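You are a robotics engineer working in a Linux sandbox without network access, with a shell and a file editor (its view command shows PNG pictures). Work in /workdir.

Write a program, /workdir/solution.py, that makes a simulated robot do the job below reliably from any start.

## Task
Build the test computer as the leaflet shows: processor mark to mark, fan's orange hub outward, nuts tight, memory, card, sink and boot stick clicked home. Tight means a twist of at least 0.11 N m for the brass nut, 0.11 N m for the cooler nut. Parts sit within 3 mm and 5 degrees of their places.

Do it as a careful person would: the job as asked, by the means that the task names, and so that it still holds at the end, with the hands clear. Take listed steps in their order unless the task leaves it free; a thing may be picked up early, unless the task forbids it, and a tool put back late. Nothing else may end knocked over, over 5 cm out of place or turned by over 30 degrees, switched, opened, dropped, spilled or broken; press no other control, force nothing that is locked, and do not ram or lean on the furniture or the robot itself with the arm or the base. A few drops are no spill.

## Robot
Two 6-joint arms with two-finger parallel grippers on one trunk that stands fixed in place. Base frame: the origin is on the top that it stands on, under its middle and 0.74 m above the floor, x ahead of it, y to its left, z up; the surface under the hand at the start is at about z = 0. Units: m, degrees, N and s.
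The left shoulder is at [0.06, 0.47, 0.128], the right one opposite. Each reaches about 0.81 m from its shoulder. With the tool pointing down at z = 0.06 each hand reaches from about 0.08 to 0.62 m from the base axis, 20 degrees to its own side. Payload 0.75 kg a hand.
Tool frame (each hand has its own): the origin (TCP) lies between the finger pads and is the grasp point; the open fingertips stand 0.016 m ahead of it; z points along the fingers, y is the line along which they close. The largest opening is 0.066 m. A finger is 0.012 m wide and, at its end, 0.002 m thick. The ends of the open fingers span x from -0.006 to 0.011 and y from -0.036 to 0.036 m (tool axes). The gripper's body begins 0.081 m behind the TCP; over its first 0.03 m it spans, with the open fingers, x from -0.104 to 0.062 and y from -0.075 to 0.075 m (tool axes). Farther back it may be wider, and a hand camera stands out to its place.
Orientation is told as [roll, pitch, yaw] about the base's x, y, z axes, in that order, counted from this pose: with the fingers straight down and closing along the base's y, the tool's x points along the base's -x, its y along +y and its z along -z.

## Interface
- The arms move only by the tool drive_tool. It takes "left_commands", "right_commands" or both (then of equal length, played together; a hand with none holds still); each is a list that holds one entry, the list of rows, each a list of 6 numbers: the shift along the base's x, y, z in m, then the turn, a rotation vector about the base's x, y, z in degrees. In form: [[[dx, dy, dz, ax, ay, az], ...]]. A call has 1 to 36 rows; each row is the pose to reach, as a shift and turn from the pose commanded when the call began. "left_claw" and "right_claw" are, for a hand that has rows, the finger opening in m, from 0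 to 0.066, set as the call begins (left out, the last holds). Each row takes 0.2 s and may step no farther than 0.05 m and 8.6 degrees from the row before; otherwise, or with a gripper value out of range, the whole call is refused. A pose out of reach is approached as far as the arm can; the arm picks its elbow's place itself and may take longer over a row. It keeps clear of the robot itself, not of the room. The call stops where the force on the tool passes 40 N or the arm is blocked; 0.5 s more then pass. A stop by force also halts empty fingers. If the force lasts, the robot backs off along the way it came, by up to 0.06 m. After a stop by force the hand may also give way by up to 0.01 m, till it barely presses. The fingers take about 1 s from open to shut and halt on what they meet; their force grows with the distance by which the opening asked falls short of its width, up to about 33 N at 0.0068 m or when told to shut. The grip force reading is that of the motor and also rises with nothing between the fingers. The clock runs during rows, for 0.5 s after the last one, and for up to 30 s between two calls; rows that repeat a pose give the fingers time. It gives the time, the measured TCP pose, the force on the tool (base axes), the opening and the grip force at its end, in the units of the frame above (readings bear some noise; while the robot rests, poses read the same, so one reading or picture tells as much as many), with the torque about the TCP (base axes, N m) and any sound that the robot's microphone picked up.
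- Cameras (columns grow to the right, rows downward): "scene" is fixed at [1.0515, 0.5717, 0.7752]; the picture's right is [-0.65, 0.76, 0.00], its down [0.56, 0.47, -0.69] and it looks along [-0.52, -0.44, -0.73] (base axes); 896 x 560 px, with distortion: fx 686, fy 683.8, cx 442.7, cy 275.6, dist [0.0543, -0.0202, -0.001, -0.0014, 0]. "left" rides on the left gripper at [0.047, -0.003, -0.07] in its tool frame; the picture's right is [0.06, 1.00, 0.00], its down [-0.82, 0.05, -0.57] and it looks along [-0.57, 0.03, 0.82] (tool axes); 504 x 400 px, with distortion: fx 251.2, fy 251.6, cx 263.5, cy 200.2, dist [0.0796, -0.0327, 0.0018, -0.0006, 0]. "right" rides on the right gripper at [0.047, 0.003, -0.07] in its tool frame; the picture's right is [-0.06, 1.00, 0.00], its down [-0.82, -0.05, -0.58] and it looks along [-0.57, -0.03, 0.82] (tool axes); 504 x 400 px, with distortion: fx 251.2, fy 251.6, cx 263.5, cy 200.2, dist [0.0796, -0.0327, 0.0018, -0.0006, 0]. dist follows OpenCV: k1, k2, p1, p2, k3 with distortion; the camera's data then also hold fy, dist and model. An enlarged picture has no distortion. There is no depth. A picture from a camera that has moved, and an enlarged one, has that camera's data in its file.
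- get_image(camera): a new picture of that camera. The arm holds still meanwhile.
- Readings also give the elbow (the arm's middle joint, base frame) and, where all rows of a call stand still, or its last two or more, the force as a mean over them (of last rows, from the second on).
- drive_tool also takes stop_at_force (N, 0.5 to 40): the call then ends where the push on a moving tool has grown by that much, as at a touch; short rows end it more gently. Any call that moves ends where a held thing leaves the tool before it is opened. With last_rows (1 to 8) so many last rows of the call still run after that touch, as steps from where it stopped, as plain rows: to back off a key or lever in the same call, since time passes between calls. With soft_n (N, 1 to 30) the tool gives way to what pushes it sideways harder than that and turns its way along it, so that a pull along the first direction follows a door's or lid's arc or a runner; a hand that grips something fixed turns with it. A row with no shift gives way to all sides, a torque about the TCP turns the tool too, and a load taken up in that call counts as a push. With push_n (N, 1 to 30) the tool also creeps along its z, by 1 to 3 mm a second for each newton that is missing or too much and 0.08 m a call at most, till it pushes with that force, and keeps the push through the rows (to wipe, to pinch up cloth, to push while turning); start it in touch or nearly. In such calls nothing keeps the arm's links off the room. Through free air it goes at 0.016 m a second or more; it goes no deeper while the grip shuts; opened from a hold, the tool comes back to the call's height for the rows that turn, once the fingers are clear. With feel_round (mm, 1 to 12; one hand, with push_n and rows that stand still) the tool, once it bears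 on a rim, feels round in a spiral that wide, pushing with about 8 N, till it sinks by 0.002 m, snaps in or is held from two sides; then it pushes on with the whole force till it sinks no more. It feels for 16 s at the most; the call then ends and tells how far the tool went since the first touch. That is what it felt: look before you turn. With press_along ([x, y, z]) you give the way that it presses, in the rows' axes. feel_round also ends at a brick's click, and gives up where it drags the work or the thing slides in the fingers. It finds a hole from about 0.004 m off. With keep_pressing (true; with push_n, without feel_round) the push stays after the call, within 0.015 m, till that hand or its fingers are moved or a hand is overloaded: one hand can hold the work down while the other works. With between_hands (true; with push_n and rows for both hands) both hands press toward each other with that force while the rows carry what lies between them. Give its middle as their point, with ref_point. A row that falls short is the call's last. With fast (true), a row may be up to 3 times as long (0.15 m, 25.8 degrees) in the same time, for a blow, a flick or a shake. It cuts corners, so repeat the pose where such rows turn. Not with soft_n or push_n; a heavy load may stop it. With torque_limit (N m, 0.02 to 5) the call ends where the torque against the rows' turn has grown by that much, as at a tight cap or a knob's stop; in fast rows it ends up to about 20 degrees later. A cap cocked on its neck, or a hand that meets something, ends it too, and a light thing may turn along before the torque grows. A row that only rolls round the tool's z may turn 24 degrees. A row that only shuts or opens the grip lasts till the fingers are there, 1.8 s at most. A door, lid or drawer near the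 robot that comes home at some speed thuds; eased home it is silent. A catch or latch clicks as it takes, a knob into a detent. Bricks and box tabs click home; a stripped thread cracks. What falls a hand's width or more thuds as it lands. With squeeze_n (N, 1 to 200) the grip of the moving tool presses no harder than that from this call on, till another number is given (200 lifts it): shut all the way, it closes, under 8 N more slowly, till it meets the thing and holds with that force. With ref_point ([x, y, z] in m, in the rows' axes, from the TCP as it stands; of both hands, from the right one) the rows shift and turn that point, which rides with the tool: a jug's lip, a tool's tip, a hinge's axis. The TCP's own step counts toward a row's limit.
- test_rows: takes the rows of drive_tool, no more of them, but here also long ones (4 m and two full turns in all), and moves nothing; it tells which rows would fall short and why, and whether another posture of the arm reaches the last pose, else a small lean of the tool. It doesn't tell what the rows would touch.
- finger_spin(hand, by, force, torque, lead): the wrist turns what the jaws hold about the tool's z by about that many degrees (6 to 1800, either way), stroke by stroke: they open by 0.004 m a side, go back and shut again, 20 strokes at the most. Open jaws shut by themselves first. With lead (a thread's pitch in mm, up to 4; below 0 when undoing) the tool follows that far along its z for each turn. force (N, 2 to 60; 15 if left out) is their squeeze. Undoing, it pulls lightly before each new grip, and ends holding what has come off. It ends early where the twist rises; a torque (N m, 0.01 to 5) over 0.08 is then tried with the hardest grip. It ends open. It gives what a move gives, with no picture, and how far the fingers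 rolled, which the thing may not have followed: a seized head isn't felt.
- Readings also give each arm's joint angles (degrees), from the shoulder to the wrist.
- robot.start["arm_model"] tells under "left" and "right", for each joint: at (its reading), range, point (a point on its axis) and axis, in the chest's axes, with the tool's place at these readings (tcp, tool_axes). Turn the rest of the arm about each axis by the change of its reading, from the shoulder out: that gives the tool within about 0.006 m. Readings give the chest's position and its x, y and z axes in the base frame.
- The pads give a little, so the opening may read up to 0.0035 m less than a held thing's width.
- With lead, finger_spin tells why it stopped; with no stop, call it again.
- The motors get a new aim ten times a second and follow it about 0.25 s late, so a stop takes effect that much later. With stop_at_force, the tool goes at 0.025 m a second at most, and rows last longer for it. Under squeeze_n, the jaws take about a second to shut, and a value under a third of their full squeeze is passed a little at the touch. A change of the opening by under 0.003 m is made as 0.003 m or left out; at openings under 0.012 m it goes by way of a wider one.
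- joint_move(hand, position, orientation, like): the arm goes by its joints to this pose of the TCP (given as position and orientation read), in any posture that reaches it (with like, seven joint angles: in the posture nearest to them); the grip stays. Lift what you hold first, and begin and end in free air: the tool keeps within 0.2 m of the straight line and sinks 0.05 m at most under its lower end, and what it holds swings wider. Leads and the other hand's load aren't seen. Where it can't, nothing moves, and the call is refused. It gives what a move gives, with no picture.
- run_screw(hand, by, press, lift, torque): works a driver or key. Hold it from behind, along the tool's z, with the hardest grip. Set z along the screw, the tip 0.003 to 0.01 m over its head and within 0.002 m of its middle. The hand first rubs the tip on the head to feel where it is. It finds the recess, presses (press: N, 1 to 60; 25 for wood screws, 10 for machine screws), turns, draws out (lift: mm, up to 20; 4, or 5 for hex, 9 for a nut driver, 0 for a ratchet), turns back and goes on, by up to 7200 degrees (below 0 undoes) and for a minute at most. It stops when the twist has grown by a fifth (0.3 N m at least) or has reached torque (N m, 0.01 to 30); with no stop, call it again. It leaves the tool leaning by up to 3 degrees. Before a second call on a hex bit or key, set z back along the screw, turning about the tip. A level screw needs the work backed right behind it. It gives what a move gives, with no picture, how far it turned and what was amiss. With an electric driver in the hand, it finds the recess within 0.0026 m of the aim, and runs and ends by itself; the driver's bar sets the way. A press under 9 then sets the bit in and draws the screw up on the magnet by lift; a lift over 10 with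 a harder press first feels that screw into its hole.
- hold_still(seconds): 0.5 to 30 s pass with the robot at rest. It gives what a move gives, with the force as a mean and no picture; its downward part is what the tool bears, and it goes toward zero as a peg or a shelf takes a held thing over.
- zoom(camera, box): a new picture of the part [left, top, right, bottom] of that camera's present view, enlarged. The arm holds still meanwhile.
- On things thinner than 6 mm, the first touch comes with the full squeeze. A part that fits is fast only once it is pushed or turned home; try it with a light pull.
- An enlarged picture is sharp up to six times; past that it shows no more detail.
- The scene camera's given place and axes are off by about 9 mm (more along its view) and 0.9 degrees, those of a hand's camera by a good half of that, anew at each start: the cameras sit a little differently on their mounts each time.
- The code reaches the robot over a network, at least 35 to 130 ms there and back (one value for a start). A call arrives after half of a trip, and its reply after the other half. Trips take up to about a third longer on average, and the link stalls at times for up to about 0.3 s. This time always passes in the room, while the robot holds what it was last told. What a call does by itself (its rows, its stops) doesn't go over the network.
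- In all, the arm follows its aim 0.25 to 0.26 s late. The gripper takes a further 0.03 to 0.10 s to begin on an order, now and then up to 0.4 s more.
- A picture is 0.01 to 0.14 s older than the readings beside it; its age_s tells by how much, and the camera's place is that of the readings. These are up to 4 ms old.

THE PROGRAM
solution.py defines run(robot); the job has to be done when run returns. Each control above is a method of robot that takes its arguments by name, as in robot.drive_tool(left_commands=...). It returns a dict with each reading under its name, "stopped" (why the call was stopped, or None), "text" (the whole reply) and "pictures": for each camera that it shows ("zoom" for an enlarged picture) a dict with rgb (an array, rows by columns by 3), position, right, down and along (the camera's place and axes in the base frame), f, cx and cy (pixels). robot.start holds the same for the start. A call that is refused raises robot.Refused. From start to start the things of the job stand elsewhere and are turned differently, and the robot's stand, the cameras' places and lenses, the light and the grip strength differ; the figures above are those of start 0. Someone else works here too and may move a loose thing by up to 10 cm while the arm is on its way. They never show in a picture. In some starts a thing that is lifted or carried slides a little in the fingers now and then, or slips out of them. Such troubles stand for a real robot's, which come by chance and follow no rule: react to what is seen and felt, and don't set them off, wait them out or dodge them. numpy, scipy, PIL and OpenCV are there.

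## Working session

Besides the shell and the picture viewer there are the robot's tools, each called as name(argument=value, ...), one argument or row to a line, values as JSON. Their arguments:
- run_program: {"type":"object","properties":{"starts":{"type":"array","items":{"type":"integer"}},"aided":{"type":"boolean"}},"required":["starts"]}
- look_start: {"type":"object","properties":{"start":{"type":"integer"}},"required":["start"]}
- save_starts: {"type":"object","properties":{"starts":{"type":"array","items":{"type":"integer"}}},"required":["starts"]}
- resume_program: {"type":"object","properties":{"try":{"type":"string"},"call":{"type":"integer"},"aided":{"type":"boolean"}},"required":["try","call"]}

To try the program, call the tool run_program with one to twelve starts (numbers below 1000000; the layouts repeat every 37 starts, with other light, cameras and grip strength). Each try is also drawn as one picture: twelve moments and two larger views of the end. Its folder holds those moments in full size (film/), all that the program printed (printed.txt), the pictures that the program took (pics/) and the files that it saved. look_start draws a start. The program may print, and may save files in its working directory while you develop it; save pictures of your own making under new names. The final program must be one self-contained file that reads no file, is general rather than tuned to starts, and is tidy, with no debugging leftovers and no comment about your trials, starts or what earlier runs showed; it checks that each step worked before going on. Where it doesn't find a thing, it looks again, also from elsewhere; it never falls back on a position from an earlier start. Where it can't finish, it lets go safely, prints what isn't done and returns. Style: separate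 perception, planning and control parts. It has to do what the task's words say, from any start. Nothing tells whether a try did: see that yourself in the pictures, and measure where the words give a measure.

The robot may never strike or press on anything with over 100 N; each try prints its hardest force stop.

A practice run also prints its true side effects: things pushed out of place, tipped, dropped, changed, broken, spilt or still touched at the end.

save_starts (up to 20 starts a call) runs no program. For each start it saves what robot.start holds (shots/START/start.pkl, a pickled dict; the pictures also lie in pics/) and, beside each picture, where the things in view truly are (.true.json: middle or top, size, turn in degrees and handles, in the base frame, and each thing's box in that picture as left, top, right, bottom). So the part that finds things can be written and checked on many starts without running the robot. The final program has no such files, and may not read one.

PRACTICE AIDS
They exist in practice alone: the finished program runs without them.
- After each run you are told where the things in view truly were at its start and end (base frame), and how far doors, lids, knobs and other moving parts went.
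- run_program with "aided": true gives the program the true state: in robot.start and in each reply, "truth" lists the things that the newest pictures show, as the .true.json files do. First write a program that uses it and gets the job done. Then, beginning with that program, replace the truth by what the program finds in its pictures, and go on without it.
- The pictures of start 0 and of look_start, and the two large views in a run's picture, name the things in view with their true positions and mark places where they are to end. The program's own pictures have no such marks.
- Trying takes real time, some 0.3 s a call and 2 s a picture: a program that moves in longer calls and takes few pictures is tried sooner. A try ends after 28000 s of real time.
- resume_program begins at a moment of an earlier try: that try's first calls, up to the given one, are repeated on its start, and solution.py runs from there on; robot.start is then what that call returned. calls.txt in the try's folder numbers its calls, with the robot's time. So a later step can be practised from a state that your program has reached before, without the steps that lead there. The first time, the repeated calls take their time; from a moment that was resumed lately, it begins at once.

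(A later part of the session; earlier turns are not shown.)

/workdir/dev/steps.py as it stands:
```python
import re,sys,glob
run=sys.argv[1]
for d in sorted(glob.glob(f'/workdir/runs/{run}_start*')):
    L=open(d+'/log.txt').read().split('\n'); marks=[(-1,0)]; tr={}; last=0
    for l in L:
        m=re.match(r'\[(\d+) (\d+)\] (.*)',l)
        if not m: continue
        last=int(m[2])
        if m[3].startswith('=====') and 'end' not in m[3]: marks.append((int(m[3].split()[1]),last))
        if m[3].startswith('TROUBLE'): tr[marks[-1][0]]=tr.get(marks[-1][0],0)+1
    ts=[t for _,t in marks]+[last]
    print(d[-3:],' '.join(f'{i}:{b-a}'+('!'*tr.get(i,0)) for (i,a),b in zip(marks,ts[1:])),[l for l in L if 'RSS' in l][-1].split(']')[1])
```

```bash
cd /workdir; cat solution.py; ls; wc -l src/*.py
```

```text
import sys; sys.path.insert(0,'/workdir/dev')
from src import *
def run(robot):
    robot,n,J=begin(robot); robot.cap=2800
    say=sys.stdout; sys.stdout=OUT[0]
    steps=range(18)
    try: drive_steps(robot,n,J,steps)
    finally: sys.stdout=say
    print('not done',[i for i in steps if J.steps[i] not in J.done])
bak
data
dev
lg
pics
py
runs
shots
solution.py
src
start0
   232 src/a_geometry.py
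   222 src/b_models.py
   175 src/b_parts.py
   562 src/c_vision.py
    79 src/d_kinematics.py
   267 src/e_estimate.py
   223 src/f_eyes.py
   709 src/g_planning.py
   251 src/h_control.py
   548 src/i_skills.py
   261 src/j_job.py
  3529 total
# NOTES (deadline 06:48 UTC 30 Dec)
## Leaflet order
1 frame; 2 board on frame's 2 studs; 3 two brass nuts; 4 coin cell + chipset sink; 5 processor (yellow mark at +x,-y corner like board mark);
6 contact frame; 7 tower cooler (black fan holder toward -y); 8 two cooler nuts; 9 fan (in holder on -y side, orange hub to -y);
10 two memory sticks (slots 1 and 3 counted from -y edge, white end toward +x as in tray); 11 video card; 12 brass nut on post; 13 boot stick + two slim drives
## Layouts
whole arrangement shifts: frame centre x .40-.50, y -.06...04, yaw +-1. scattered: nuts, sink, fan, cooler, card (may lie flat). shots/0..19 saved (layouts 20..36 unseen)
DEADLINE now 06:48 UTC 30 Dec
```

run_program(
  starts=[32,33,34,35,75,77,79,82,83,86,91,93],
)

```text
start 32: the program ran to its end; ended at 1978 s after 1262 calls; force stops 0; side effects: none; picture: runs/023_start32/film.png
truly, at the start (base frame, m): test frame middle [0.5, -0.01, 0.074], turned 90.0 degrees; main board middle [0.567, -0.33, 0.035], turned 90.0 degrees; coin cell middle [0.647, 0.402, 0.014], turned 90.0 degrees; test processor middle [0.583, 0.225, 0.014], turned 90.0 degrees; contact frame middle [0.507, 0.23, 0.015], turned 90.0 degrees; tower cooler middle [0.41, 0.365, 0.058], turned 90.0 degrees; cooler fan middle [0.41, 0.225, 0.044], turned 90.0 degrees; slim drive middle [0.51, 0.29, 0.054], turned 90.0 degrees; slim drive middle [0.51, 0.33, 0.054], turned 90.0 degrees; brass nut middle [0.645, 0.212, 0.011], turned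 90.0 degrees; brass nut middle [0.645, 0.249, 0.011], turned 90.0 degrees; chipset sink middle [0.59, 0.29, 0.013], turned 90.0 degrees; cooler nut middle [0.683, 0.439, 0.007], turned 86.0 degrees; cooler nut middle [0.645, 0.36, 0.011], turned 90.0 degrees; memory stick middle [0.545, 0.371, 0.024], turned 90.0 degrees; memory stick middle [0.545, 0.409, 0.024], turned 90.0 degrees
truly, at the end (base frame, m): test frame middle [0.465, 0.006, 0.074], turned 90.0 degrees; main board middle [0.464, -0.037, 0.041], turned 90.0 degrees; coin cell middle [0.547, -0.042, 0.037], turned -90.0 degrees; test processor middle [0.484, -0.037, 0.031], turned 89.0 degrees; contact frame middle [0.484, -0.037, 0.029], turned 90.0 degrees; tower cooler middle [0.484, -0.038, 0.086], turned 89.0 degrees; cooler fan middle [0.482, -0.071, 0.1], turned 89.0 degrees; slim drive middle [0.521, 0.12, 0.066], turned 90.0 degrees; slim drive middle [0.52, 0.151, 0.066], turned 90.0 degrees; brass nut middle [0.547, 0.063, 0.032], turned 0.0 degrees; chipset sink middle [0.543, 0.008, 0.036], turned -90.0 degrees; cooler nut middle [0.484, 0.015, 0.05], turned -94.0 degrees; memory stick middle [0.484, -0.123, 0.048], turned 90.0 degrees; memory stick middle [0.484, -0.141, 0.048], turned 90.0 degrees; video card middle [0.398, 0.005, 0.084], turned 90.0 degrees; brass nut middle [0.399, 0.095, 0.146], turned -145.0 degrees
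not done []

start 33: the program ran to its end; ended at 2019 s after 1310 calls; force stops 0; side effects: none; picture: runs/023_start33/film.png
truly, at the start (base frame, m): test frame middle [0.45, -0.06, 0.074], turned 90.0 degrees; main board middle [0.517, -0.38, 0.035], turned 90.0 degrees; coin cell middle [0.597, 0.352, 0.014], turned 90.0 degrees; test processor middle [0.533, 0.175, 0.014], turned 90.0 degrees; contact frame middle [0.457, 0.18, 0.015], turned 90.0 degrees; tower cooler middle [0.36, 0.315, 0.058], turned 90.0 degrees; cooler fan middle [0.36, 0.175, 0.044], turned 90.0 degrees; slim drive middle [0.46, 0.24, 0.054], turned 90.0 degrees; slim drive middle [0.46, 0.28, 0.054], turned 90.0 degrees; brass nut middle [0.595, 0.162, 0.011], turned 90.0 degrees; brass nut middle [0.595, 0.199, 0.011], turned 90.0 degrees; chipset sink middle [0.54, 0.24, 0.013], turned 90.0 degrees; cooler nut middle [0.597, 0.299, 0.011], turned 77.0 degrees; cooler nut middle [0.375, 0.12, 0.008], turned -32.0 degrees; memory stick middle [0.495, 0.321, 0.024], turned 90.0 degrees; memory stick middle [0.495, 0.359, 0.024], turned 90.0 degrees
truly, at the end (base frame, m): test frame middle [0.417, -0.043, 0.074], turned 91.0 degrees; main board middle [0.418, -0.085, 0.041], turned 91.0 degrees; coin cell middle [0.501, -0.089, 0.037], turned -89.0 degrees; test processor middle [0.438, -0.085, 0.031], turned 90.0 degrees; contact frame middle [0.438, -0.085, 0.029], turned 90.0 degrees; tower cooler middle [0.437, -0.084, 0.086], turned 91.0 degrees; cooler fan middle [0.437, -0.117, 0.1], turned 91.0 degrees; slim drive middle [0.471, 0.073, 0.066], turned 91.0 degrees; slim drive middle [0.47, 0.103, 0.066], turned 91.0 degrees; brass nut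 middle [0.35, 0.045, 0.146], turned -9.0 degrees; brass nut middle [0.499, 0.016, 0.032], turned -32.0 degrees; chipset sink middle [0.496, -0.039, 0.036], turned -89.0 degrees; cooler nut middle [0.437, -0.033, 0.05], turned -111.0 degrees; memory stick middle [0.44, -0.171, 0.048], turned 91.0 degrees; memory stick middle [0.44, -0.189, 0.048], turned 91.0 degrees; video card middle [0.351, -0.045, 0.084], turned 91.0 degrees
not done []

start 34: the program ran to its end; ended at 1949 s after 1251 calls; force stops 0; side effects: none; picture: runs/023_start34/film.png
truly, at the start (base frame, m): test frame middle [0.45, -0.06, 0.074], turned 90.0 degrees; main board middle [0.517, -0.38, 0.035], turned 90.0 degrees; coin cell middle [0.597, 0.352, 0.014], turned 90.0 degrees; test processor middle [0.533, 0.175, 0.014], turned 90.0 degrees; contact frame middle [0.457, 0.18, 0.015], turned 90.0 degrees; tower cooler middle [0.36, 0.315, 0.058], turned 90.0 degrees; cooler fan middle [0.36, 0.175, 0.044], turned 90.0 degrees; slim drive middle [0.46, 0.24, 0.054], turned 90.0 degrees; slim drive middle [0.46, 0.28, 0.054], turned 90.0 degrees; brass nut middle [0.595, 0.162, 0.011], turned 90.0 degrees; brass nut middle [0.595, 0.199, 0.011], turned 90.0 degrees; chipset sink middle [0.54, 0.24, 0.013], turned 90.0 degrees; cooler nut middle [0.395, 0.223, 0.011], turned 23.0 degrees; cooler nut middle [0.595, 0.31, 0.011], turned 90.0 degrees; memory stick middle [0.495, 0.321, 0.024], turned 90.0 degrees; memory stick middle [0.495, 0.359, 0.024], turned 90.0 degrees
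truly, at the end (base frame, m): test frame middle [0.415, -0.044, 0.074], turned 90.0 degrees; main board middle [0.415, -0.086, 0.041], turned 90.0 degrees; coin cell middle [0.498, -0.091, 0.037], turned -90.0 degrees; contact frame middle [0.435, -0.086, 0.029], turned 89.0 degrees; tower cooler middle [0.434, -0.085, 0.086], turned 90.0 degrees; cooler fan middle [0.434, -0.118, 0.1], turned 90.0 degrees; slim drive middle [0.47, 0.071, 0.066], turned 90.0 degrees; slim drive middle [0.47, 0.101, 0.066], turned 90.0 degrees; brass nut middle [0.349, 0.045, 0.146], turned 8.0 degrees; brass nut middle [0.497, 0.014, 0.032], turned -30.0 degrees; chipset sink middle [0.494, -0.041, 0.036], turned 91.0 degrees; cooler nut middle [0.435, -0.138, 0.05], turned 85.0 degrees; cooler nut middle [0.435, -0.034, 0.05], turned -118.0 degrees; memory stick middle [0.436, -0.172, 0.048], turned 90.0 degrees; memory stick middle [0.436, -0.19, 0.048], turned 90.0 degrees; video card middle [0.349, -0.045, 0.084], turned 90.0 degrees
not done []

start 35: the program ran to its end; ended at 1913 s after 1237 calls; force stops 0; side effects: none; picture: runs/023_start35/film.png
truly, at the start (base frame, m): test frame middle [0.45, -0.06, 0.074], turned 90.0 degrees; main board middle [0.517, -0.38, 0.035], turned 90.0 degrees; coin cell middle [0.597, 0.352, 0.014], turned 90.0 degrees; test processor middle [0.533, 0.175, 0.014], turned 90.0 degrees; contact frame middle [0.457, 0.18, 0.015], turned 90.0 degrees; tower cooler middle [0.36, 0.315, 0.058], turned 90.0 degrees; cooler fan middle [0.36, 0.175, 0.044], turned 90.0 degrees; slim drive middle [0.46, 0.24, 0.054], turned 90.0 degrees; slim drive middle [0.46, 0.28, 0.054], turned 90.0 degrees; brass nut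 middle [0.595, 0.162, 0.011], turned 90.0 degrees; brass nut middle [0.595, 0.199, 0.011], turned 90.0 degrees; chipset sink middle [0.54, 0.24, 0.013], turned 90.0 degrees; cooler nut middle [0.595, 0.273, 0.011], turned 90.0 degrees; cooler nut middle [0.595, 0.31, 0.011], turned 90.0 degrees; memory stick middle [0.495, 0.321, 0.024], turned 90.0 degrees; memory stick middle [0.495, 0.359, 0.024], turned 90.0 degrees
truly, at the end (base frame, m): test frame middle [0.408, -0.035, 0.074], turned 91.0 degrees; main board middle [0.408, -0.076, 0.041], turned 91.0 degrees; coin cell middle [0.491, -0.08, 0.037], turned -88.0 degrees; test processor middle [0.428, -0.076, 0.031], turned 91.0 degrees; contact frame middle [0.428, -0.076, 0.029], turned 91.0 degrees; tower cooler middle [0.427, -0.076, 0.086], turned 91.0 degrees; cooler fan middle [0.428, -0.109, 0.1], turned 91.0 degrees; slim drive middle [0.46, 0.081, 0.066], turned 91.0 degrees; slim drive middle [0.46, 0.111, 0.066], turned 91.0 degrees; brass nut middle [0.34, 0.053, 0.146], turned 13.0 degrees; brass nut middle [0.488, 0.024, 0.032], turned -59.0 degrees; chipset sink middle [0.486, -0.03, 0.036], turned -89.0 degrees; cooler nut middle [0.429, -0.128, 0.05], turned 61.0 degrees; cooler nut middle [0.427, -0.024, 0.05], turned -103.0 degrees; memory stick middle [0.431, -0.162, 0.048], turned 91.0 degrees; memory stick middle [0.431, -0.18, 0.048], turned 91.0 degrees
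not done []

start 75: the program ran to its end; ended at 2805 s after 1177 calls; force stops 3, the hardest at 46 N; side effects: none; picture: runs/023_start75/film.png
truly, at the start (base frame, m): test frame middle [0.45, -0.06, 0.074], turned 90.0 degrees; main board middle [0.517, -0.38, 0.035], turned 90.0 degrees; coin cell middle [0.597, 0.352, 0.014], turned 90.0 degrees; test processor middle [0.533, 0.175, 0.014], turned 90.0 degrees; contact frame middle [0.457, 0.18, 0.015], turned 90.0 degrees; tower cooler middle [0.36, 0.315, 0.058], turned 90.0 degrees; cooler fan middle [0.192, 0.219, 0.04], turned -104.0 degrees; slim drive middle [0.46, 0.24, 0.054], turned 90.0 degrees; slim drive middle [0.46, 0.28, 0.054], turned 90.0 degrees; brass nut middle [0.598, 0.232, 0.011], turned -9.0 degrees; brass nut middle [0.595, 0.199, 0.011], turned 90.0 degrees; chipset sink middle [0.593, 0.311, 0.013], turned -4.0 degrees; cooler nut middle [0.595, 0.273, 0.011], turned 90.0 degrees; cooler nut middle [0.493, 0.394, 0.007], turned -4.0 degrees; memory stick middle [0.495, 0.321, 0.024], turned 90.0 degrees; memory stick middle [0.495, 0.359, 0.024], turned 90.0 degrees
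truly, at the end (base frame, m): test frame middle [0.417, -0.044, 0.074], turned 91.0 degrees; main board middle [0.418, -0.086, 0.041], turned 90.0 degrees; coin cell middle [0.501, -0.091, 0.037], turned -90.0 degrees; test processor middle [0.437, -0.086, 0.031], turned 90.0 degrees; contact frame middle [0.437, -0.086, 0.029], turned 90.0 degrees; tower cooler middle [0.438, -0.085, 0.086], turned 89.0 degrees; cooler fan middle [0.437, -0.118, 0.1], turned 89.0 degrees; slim drive middle [0.46, 0.24, 0.054], turned 90.0 degrees; slim drive middle [0.46, 0.28, 0.054], turned 90.0 degrees; brass nut middle [0.339, -0.187, 0.032], turned -10.0 degrees; brass nut middle [0.498, 0.015, 0.032], turned -22.0 degrees; chipset sink middle [0.496, -0.041, 0.036], turned -89.0 degrees; cooler nut middle [0.438, -0.138, 0.05], turned 124.0 degrees; cooler nut middle [0.437, -0.034, 0.05], turned -163.0 degrees; memory stick middle [0.439, -0.172, 0.048], turned 90.0 degrees; memory stick middle [0.439, -0.19, 0.048], turned 90.0 degrees
not done [13, 14, 15, 16, 17]

start 77: the program ran to its end; ended at 2017 s after 1258 calls; force stops 0; side effects: none; picture: runs/023_start77/film.png
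truly, at the start (base frame, m): test frame middle [0.45, -0.06, 0.074], turned 90.0 degrees; main board middle [0.517, -0.38, 0.035], turned 90.0 degrees; coin cell middle [0.597, 0.352, 0.014], turned 90.0 degrees; test processor middle [0.533, 0.175, 0.014], turned 90.0 degrees; contact frame middle [0.457, 0.18, 0.015], turned 90.0 degrees; tower cooler middle [0.35, 0.273, 0.058], turned -106.0 degrees; cooler fan middle [0.36, 0.175, 0.044], turned 90.0 degrees; slim drive middle [0.46, 0.24, 0.054], turned 90.0 degrees; slim drive middle [0.46, 0.28, 0.054], turned 90.0 degrees; brass nut middle [0.595, 0.162, 0.011], turned 90.0 degrees; brass nut middle [0.604, 0.394, 0.007], turned 137.0 degrees; chipset sink middle [0.54, 0.24, 0.013], turned 90.0 degrees; cooler nut middle [0.595, 0.273, 0.011], turned 90.0 degrees; cooler nut middle [0.341, 0.373, 0.011], turned -49.0 degrees; memory stick middle [0.495, 0.321, 0.024], turned 90.0 degrees; memory stick middle [0.495, 0.359, 0.024], turned 90.0 degrees
truly, at the end (base frame, m): test frame middle [0.414, -0.043, 0.074], turned 90.0 degrees; main board middle [0.414, -0.084, 0.041], turned 90.0 degrees; coin cell middle [0.497, -0.089, 0.037], turned -89.0 degrees; test processor middle [0.433, -0.084, 0.031], turned 90.0 degrees; contact frame middle [0.434, -0.084, 0.029], turned 91.0 degrees; tower cooler middle [0.433, -0.085, 0.086], turned 90.0 degrees; cooler fan middle [0.433, -0.118, 0.1], turned 90.0 degrees; slim drive middle [0.469, 0.072, 0.066], turned 90.0 degrees; slim drive middle [0.468, 0.103, 0.066], turned 90.0 degrees; brass nut middle [0.347, 0.046, 0.146], turned -7.0 degrees; brass nut middle [0.495, 0.015, 0.032], turned -164.0 degrees; chipset sink middle [0.493, -0.039,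 0.036], turned 90.0 degrees; cooler nut middle [0.434, -0.032, 0.05], turned -168.0 degrees; memory stick middle [0.435, -0.17, 0.048], turned 90.0 degrees; memory stick middle [0.435, -0.188, 0.048], turned 90.0 degrees; video card middle [0.348, -0.043, 0.084], turned 90.0 degrees
not done []

start 79: the program ran to its end; ended at 1954 s after 1260 calls; force stops 0; side effects: none; picture: runs/023_start79/film.png
truly, at the start (base frame, m): test frame middle [0.45, -0.06, 0.074], turned 90.0 degrees; main board middle [0.517, -0.38, 0.035], turned 90.0 degrees; coin cell middle [0.597, 0.352, 0.014], turned 90.0 degrees; test processor middle [0.533, 0.175, 0.014], turned 90.0 degrees; contact frame middle [0.457, 0.18, 0.015], turned 90.0 degrees; tower cooler middle [0.36, 0.315, 0.058], turned 90.0 degrees; cooler fan middle [0.207, 0.217, 0.04], turned -56.0 degrees; slim drive middle [0.46, 0.24, 0.054], turned 90.0 degrees; slim drive middle [0.46, 0.28, 0.054], turned 90.0 degrees; brass nut middle [0.595, 0.162, 0.011], turned 90.0 degrees; brass nut middle [0.595, 0.199, 0.011], turned 90.0 degrees; chipset sink middle [0.54, 0.24, 0.013], turned 90.0 degrees; cooler nut middle [0.595, 0.273, 0.011], turned 90.0 degrees; cooler nut middle [0.595, 0.31, 0.011], turned 90.0 degrees; memory stick middle [0.495, 0.321, 0.024], turned 90.0 degrees; memory stick middle [0.495, 0.359, 0.024], turned 90.0 degrees
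truly, at the end (base frame, m): test frame middle [0.421, -0.046, 0.074], turned 90.0 degrees; main board middle [0.422, -0.088, 0.041], turned 90.0 degrees; coin cell middle [0.505, -0.093, 0.037], turned -89.0 degrees; test processor middle [0.442, -0.088, 0.031], turned 90.0 degrees; contact frame middle [0.441, -0.088, 0.029], turned 90.0 degrees; tower cooler middle [0.441, -0.089, 0.086], turned 89.0 degrees; cooler fan middle [0.441, -0.121, 0.1], turned 89.0 degrees; slim drive middle [0.475, 0.069, 0.066], turned 91.0 degrees; slim drive middle [0.475, 0.099, 0.066], turned 91.0 degrees; brass nut middle [0.355, 0.042, 0.146], turned 18.0 degrees; brass nut middle [0.503, 0.012, 0.032], turned -13.0 degrees; chipset sink middle [0.5, -0.042, 0.036], turned -89.0 degrees; cooler nut middle [0.441, -0.036, 0.05], turned -110.0 degrees; memory stick middle [0.443, -0.174, 0.048], turned 90.0 degrees; memory stick middle [0.443, -0.192, 0.048], turned 90.0 degrees; video card middle [0.355, -0.048, 0.084], turned 91.0 degrees
not done []

start 82: the program ran to its end; ended at 2398 s after 1293 calls; force stops 0; side effects: none; picture: runs/023_start82/film.png
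truly, at the start (base frame, m): test frame middle [0.45, 0.04, 0.074], turned 90.0 degrees; main board middle [0.517, -0.28, 0.035], turned 90.0 degrees; coin cell middle [0.597, 0.452, 0.014], turned 90.0 degrees; test processor middle [0.533, 0.275, 0.014], turned 90.0 degrees; contact frame middle [0.457, 0.28, 0.015], turned 90.0 degrees; tower cooler middle [0.36, 0.415, 0.058], turned 90.0 degrees; cooler fan middle [0.196, 0.311, 0.04], turned -43.0 degrees; slim drive middle [0.46, 0.34, 0.054], turned 90.0 degrees; slim drive middle [0.46, 0.38, 0.054], turned 90.0 degrees; brass nut middle [0.524, 0.547, 0.007], turned 76.0 degrees; brass nut middle [0.595, 0.299, 0.011], turned 90.0 degrees; chipset sink middle [0.378, 0.323, 0.013], turned -168.0 degrees; cooler nut middle [0.635, 0.459, 0.007], turned -64.0 degrees; cooler nut middle [0.595, 0.41, 0.011], turned 90.0 degrees; memory stick middle [0.495, 0.421, 0.024], turned 90.0 degrees; memory stick middle [0.495, 0.459, 0.024], turned 90.0 degrees
truly, at the end (base frame, m): test frame middle [0.417, 0.023, 0.074], turned 93.0 degrees; main board middle [0.418, -0.018, 0.041], turned 93.0 degrees; coin cell middle [0.501, -0.019, 0.037], turned 93.0 degrees; test processor middle [0.438, -0.017, 0.031], turned 93.0 degrees; contact frame middle [0.439, -0.017, 0.029], turned 93.0 degrees; tower cooler middle [0.437, -0.018, 0.086], turned 93.0 degrees; cooler fan middle [0.313, 0.164, 0.025], turned -21.0 degrees; slim drive middle [0.466, 0.141, 0.066], turned 93.0 degrees; slim drive middle [0.464, 0.171, 0.066], turned 93.0 degrees; brass nut middle [0.346, 0.109, 0.146], turned 32.0 degrees; chipset sink middle [0.495, 0.03, 0.036], turned 93.0 degrees; cooler nut middle [0.441, -0.069, 0.05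], turned -19.0 degrees; cooler nut middle [0.436, 0.035, 0.05], turned -100.0 degrees; memory stick middle [0.444, -0.103, 0.048], turned 93.0 degrees; memory stick middle [0.445, -0.121, 0.048], turned 93.0 degrees; video card middle [0.35, 0.019, 0.084], turned 93.0 degrees
not done [10]

start 83: the program ran to its end; ended at 1920 s after 1284 calls; force stops 0; side effects: none; picture: runs/023_start83/film.png
truly, at the start (base frame, m): test frame middle [0.451, -0.051, 0.074], turned 89.0 degrees; main board middle [0.514, -0.372, 0.035], turned 89.0 degrees; coin cell middle [0.602, 0.359, 0.014], turned 89.0 degrees; test processor middle [0.536, 0.183, 0.014], turned 89.0 degrees; contact frame middle [0.46, 0.189, 0.015], turned 89.0 degrees; tower cooler middle [0.365, 0.325, 0.058], turned 89.0 degrees; cooler fan middle [0.363, 0.185, 0.044], turned 89.0 degrees; slim drive middle [0.464, 0.248, 0.054], turned 89.0 degrees; slim drive middle [0.465, 0.289, 0.054], turned 89.0 degrees; brass nut middle [0.633, 0.132, 0.007], turned -7.0 degrees; brass nut middle [0.599, 0.206, 0.011], turned 89.0 degrees; chipset sink middle [0.544, 0.248, 0.013], turned 89.0 degrees; cooler nut middle [0.599, 0.28, 0.011], turned 89.0 degrees; cooler nut middle [0.6, 0.317, 0.011], turned 89.0 degrees; memory stick middle [0.5, 0.329, 0.024], turned 89.0 degrees; memory stick middle [0.5, 0.367, 0.024], turned 89.0 degrees
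truly, at the end (base frame, m): test frame middle [0.426, -0.037, 0.074], turned 89.0 degrees; main board middle [0.425, -0.079, 0.041], turned 89.0 degrees; coin cell middle [0.508, -0.086, 0.037], turned -90.0 degrees; test processor middle [0.445, -0.079, 0.031], turned 89.0 degrees; contact frame middle [0.445, -0.08, 0.029], turned 90.0 degrees; tower cooler middle [0.445, -0.079, 0.086], turned 89.0 degrees; cooler fan middle [0.444, -0.111, 0.1], turned 89.0 degrees; slim drive middle [0.483, 0.077, 0.066], turned 89.0 degrees; slim drive middle [0.484, 0.107, 0.066], turned 89.0 degrees; brass nut middle [0.362, 0.053, 0.146], turned -70.0 degrees; brass nut middle [0.509, 0.019, 0.032], turned -35.0 degrees; chipset sink middle [0.505, -0.035, 0.036], turned 90.0 degrees; cooler nut middle [0.444, -0.132, 0.05], turned 128.0 degrees; cooler nut middle [0.446, -0.028, 0.05], turned -109.0 degrees; memory stick middle [0.445, -0.166, 0.048], turned 89.0 degrees; memory stick middle [0.445, -0.184, 0.048], turned 89.0 degrees
not done []

start 86: the program ran to its end; ended at 1894 s after 1251 calls; force stops 0; side effects: none; picture: runs/023_start86/film.png
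truly, at the start (base frame, m): test frame middle [0.5, 0.04, 0.074], turned 90.0 degrees; main board middle [0.567, -0.28, 0.035], turned 90.0 degrees; coin cell middle [0.647, 0.452, 0.014], turned 90.0 degrees; test processor middle [0.583, 0.275, 0.014], turned 90.0 degrees; contact frame middle [0.507, 0.28, 0.015], turned 90.0 degrees; tower cooler middle [0.41, 0.415, 0.058], turned 90.0 degrees; cooler fan middle [0.41, 0.275, 0.044], turned 90.0 degrees; slim drive middle [0.51, 0.34, 0.054], turned 90.0 degrees; slim drive middle [0.51, 0.38, 0.054], turned 90.0 degrees; brass nut middle [0.645, 0.262, 0.011], turned 90.0 degrees; brass nut middle [0.645, 0.299, 0.011], turned 90.0 degrees; chipset sink middle [0.59, 0.34, 0.013], turned 90.0 degrees; cooler nut middle [0.632, 0.51, 0.007], turned -66.0 degrees; cooler nut middle [0.645, 0.41, 0.011], turned 90.0 degrees; memory stick middle [0.545, 0.421, 0.024], turned 90.0 degrees; memory stick middle [0.545, 0.459, 0.024], turned 90.0 degrees
truly, at the end (base frame, m): test frame middle [0.47, 0.021, 0.074], turned 92.0 degrees; main board middle [0.471, -0.021, 0.041], turned 92.0 degrees; coin cell middle [0.554, -0.023, 0.037], turned -88.0 degrees; test processor middle [0.49, -0.021, 0.031], turned 92.0 degrees; contact frame middle [0.491, -0.02, 0.029], turned 93.0 degrees; tower cooler middle [0.49, -0.02, 0.086], turned 92.0 degrees; cooler fan middle [0.491, -0.053, 0.1], turned 92.0 degrees; slim drive middle [0.52, 0.138, 0.066], turned 92.0 degrees; slim drive middle [0.519, 0.168, 0.066], turned 92.0 degrees; brass nut middle [0.4, 0.107, 0.146], turned -152.0 degrees; brass nut middle [0.396, -0.124, 0.032], turned 180.0 degrees; chipset sink middle [0.548, 0.027, 0.036], turned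 -89.0 degrees; cooler nut middle [0.489, 0.031, 0.05], turned 95.0 degrees; cooler nut middle [0.493, -0.072, 0.05], turned 152.0 degrees; memory stick middle [0.495, -0.106, 0.048], turned 92.0 degrees; memory stick middle [0.496, -0.124, 0.048], turned 92.0 degrees
not done []

start 91: the program ran to its end; ended at 1901 s after 1254 calls; force stops 0; side effects: none; picture: runs/023_start91/film.png
truly, at the start (base frame, m): test frame middle [0.45, -0.06, 0.074], turned 90.0 degrees; main board middle [0.517, -0.38, 0.035], turned 90.0 degrees; coin cell middle [0.597, 0.352, 0.014], turned 90.0 degrees; test processor middle [0.533, 0.175, 0.014], turned 90.0 degrees; contact frame middle [0.457, 0.18, 0.015], turned 90.0 degrees; tower cooler middle [0.36, 0.315, 0.058], turned 90.0 degrees; cooler fan middle [0.233, 0.222, 0.04], turned 159.0 degrees; slim drive middle [0.46, 0.24, 0.054], turned 90.0 degrees; slim drive middle [0.46, 0.28, 0.054], turned 90.0 degrees; brass nut middle [0.595, 0.162, 0.011], turned 90.0 degrees; brass nut middle [0.595, 0.199, 0.011], turned 90.0 degrees; chipset sink middle [0.54, 0.24, 0.013], turned 90.0 degrees; cooler nut middle [0.622, 0.393, 0.007], turned 130.0 degrees; cooler nut middle [0.595, 0.31, 0.011], turned 90.0 degrees; memory stick middle [0.495, 0.321, 0.024], turned 90.0 degrees; memory stick middle [0.495, 0.359, 0.024], turned 90.0 degrees
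truly, at the end (base frame, m): test frame middle [0.422, -0.045, 0.074], turned 91.0 degrees; main board middle [0.422, -0.087, 0.041], turned 91.0 degrees; coin cell middle [0.505, -0.091, 0.037], turned -89.0 degrees; test processor middle [0.442, -0.086, 0.031], turned 91.0 degrees; contact frame middle [0.442, -0.086, 0.029], turned 90.0 degrees; tower cooler middle [0.441, -0.086, 0.086], turned 91.0 degrees; cooler fan middle [0.442, -0.119, 0.1], turned 90.0 degrees; slim drive middle [0.475, 0.071, 0.066], turned 91.0 degrees; slim drive middle [0.475, 0.101, 0.066], turned 91.0 degrees; brass nut middle [0.355, 0.044, 0.146], turned 15.0 degrees; brass nut middle [0.343, -0.187, 0.032], turned 94.0 degrees; chipset sink middle [0.5, -0.041, 0.037], turned -89.0 degrees; cooler nut middle [0.443, -0.139, 0.05], turned -154.0 degrees; cooler nut middle [0.441, -0.035, 0.05], turned -104.0 degrees; memory stick middle [0.444, -0.173, 0.048], turned 91.0 degrees; memory stick middle [0.444, -0.191, 0.048], turned 91.0 degrees
not done []

start 93: the program ran to its end; ended at 2802 s after 1370 calls; force stops 0; side effects: none; picture: runs/023_start93/film.png
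truly, at the start (base frame, m): test frame middle [0.45, -0.06, 0.074], turned 90.0 degrees; main board middle [0.517, -0.38, 0.035], turned 90.0 degrees; coin cell middle [0.597, 0.352, 0.014], turned 90.0 degrees; test processor middle [0.533, 0.175, 0.014], turned 90.0 degrees; contact frame middle [0.457, 0.18, 0.015], turned 90.0 degrees; tower cooler middle [0.36, 0.315, 0.058], turned 90.0 degrees; cooler fan middle [0.36, 0.175, 0.044], turned 90.0 degrees; slim drive middle [0.46, 0.24, 0.054], turned 90.0 degrees; slim drive middle [0.46, 0.28, 0.054], turned 90.0 degrees; brass nut middle [0.595, 0.162, 0.011], turned 90.0 degrees; brass nut middle [0.595, 0.199, 0.011], turned 90.0 degrees; chipset sink middle [0.386, 0.22, 0.013], turned -5.0 degrees; cooler nut middle [0.605, 0.23, 0.011], turned 105.0 degrees; cooler nut middle [0.601, 0.275, 0.011], turned 119.0 degrees; memory stick middle [0.495, 0.321, 0.024], turned 90.0 degrees; memory stick middle [0.495, 0.359, 0.024], turned 90.0 degrees
truly, at the end (base frame, m): test frame middle [0.42, -0.043, 0.074], turned 90.0 degrees; main board middle [0.42, -0.085, 0.041], turned 90.0 degrees; coin cell middle [0.503, -0.089, 0.037], turned -89.0 degrees; contact frame middle [0.44, -0.085, 0.029], turned 91.0 degrees; tower cooler middle [0.439, -0.084, 0.086], turned 90.0 degrees; cooler fan middle [0.439, -0.116, 0.1], turned 90.0 degrees; slim drive middle [0.476, 0.172, 0.017], turned -86.0 degrees; slim drive middle [0.46, 0.28, 0.054], turned 90.0 degrees; brass nut middle [0.353, 0.045, 0.146], turned 2.0 degrees; brass nut middle [0.341, -0.186, 0.032], turned 126.0 degrees; chipset sink middle [0.386, 0.22, 0.013], turned -5.0 degrees; cooler nut middle [0.44, -0.137, 0.05], turned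 114.0 degrees; memory stick middle [0.441, -0.171, 0.048], turned 90.0 degrees; memory stick middle [0.441, -0.189, 0.048], turned 90.0 degrees; video card middle [0.353, -0.044, 0.084], turned 90.0 degrees; brass nut middle [0.502, 0.015, 0.032], turned 75.0 degrees
not done [4, 16, 17]
```

```bash
cd /workdir; cp -r src bak/src_023; ./py dev/steps.py 023 | head -60
```

```text
t32 -1:68 0:31 1:196 2:194 3:49 4:77 5:54 6:80 7:74 8:224 9:367! 10:75 11:99 12:95 13:40 14:129 15:59 16:35 17:32  RSS 519 cpu 250.08
t33 -1:187 0:30 1:151 2:188 3:49 4:54 5:52 6:85 7:66 8:213 9:388! 10:78 11:88 12:77 13:36 14:155! 15:59 16:30 17:33  RSS 464 cpu 351.86
t34 -1:68 0:40 1:208 2:208 3:51 4:68 5:59 6:89 7:66 8:219 9:324 10:77 11:92 12:92 13:36 14:125 15:60 16:29 17:38  RSS 402 cpu 220.62
t35 -1:64 0:25 1:164 2:213 3:55 4:51 5:55 6:86 7:75 8:214 9:285 10:86 11:95 12:90 13:41 14:185! 15:62 16:32 17:35  RSS 397 cpu 215.19
t75 -1:149 0:34 1:163 2:221 3:55 4:67 5:62 6:87 7:66 8:234 9:283 10:86 11:93 12:87 13:1117!!!!  RSS 591 cpu 1331.69
t77 -1:93 0:38 1:163 2:309!! 3:52 4:49 5:54 6:76 7:85 8:221 9:304 10:81 11:91 12:93 13:41 14:131 15:69 16:31 17:36  RSS 411 cpu 272.36
t79 -1:77 0:36 1:157 2:221 3:50 4:71 5:56 6:74 7:74 8:257 9:301 10:91 11:95 12:86 13:34 14:138 15:65 16:35 17:36  RSS 399 cpu 208.2
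t82 -1:84 0:36 1:160 2:158 3:27 4:41 5:50 6:144! 7:65 8:209 9:346 10:633!!!!!!!! 11:85 12:87 13:33 14:117 15:59 16:32 17:32  RSS 550 cpu 793.8
t83 -1:66 0:36 1:191 2:213 3:49 4:74 5:60 6:73 7:70 8:248 9:275 10:78 11:99 12:80 13:44 14:136 15:61 16:33 17:34  RSS 399 cpu 194.72
t86 -1:67 0:29 1:164 2:214 3:52 4:43 5:54 6:84 7:67 8:259 9:310 10:75 11:96 12:84 13:42 14:130 15:58 16:31 17:35  RSS 400 cpu 198.5
t91 -1:80 0:35 1:149 2:192 3:50 4:72 5:59 6:87 7:70 8:252 9:294 10:77 11:98 12:79 13:42 14:148 15:54 16:30 17:33  RSS 401 cpu 202.23
t93 -1:70 0:124! 1:163 2:198 3:51 4:430!!!!!!!! 5:58 6:75 7:74 8:247 9:306 10:72 11:96 12:87 13:48 14:129 15:59 16:515!  RSS 493 cpu 1050.31
```

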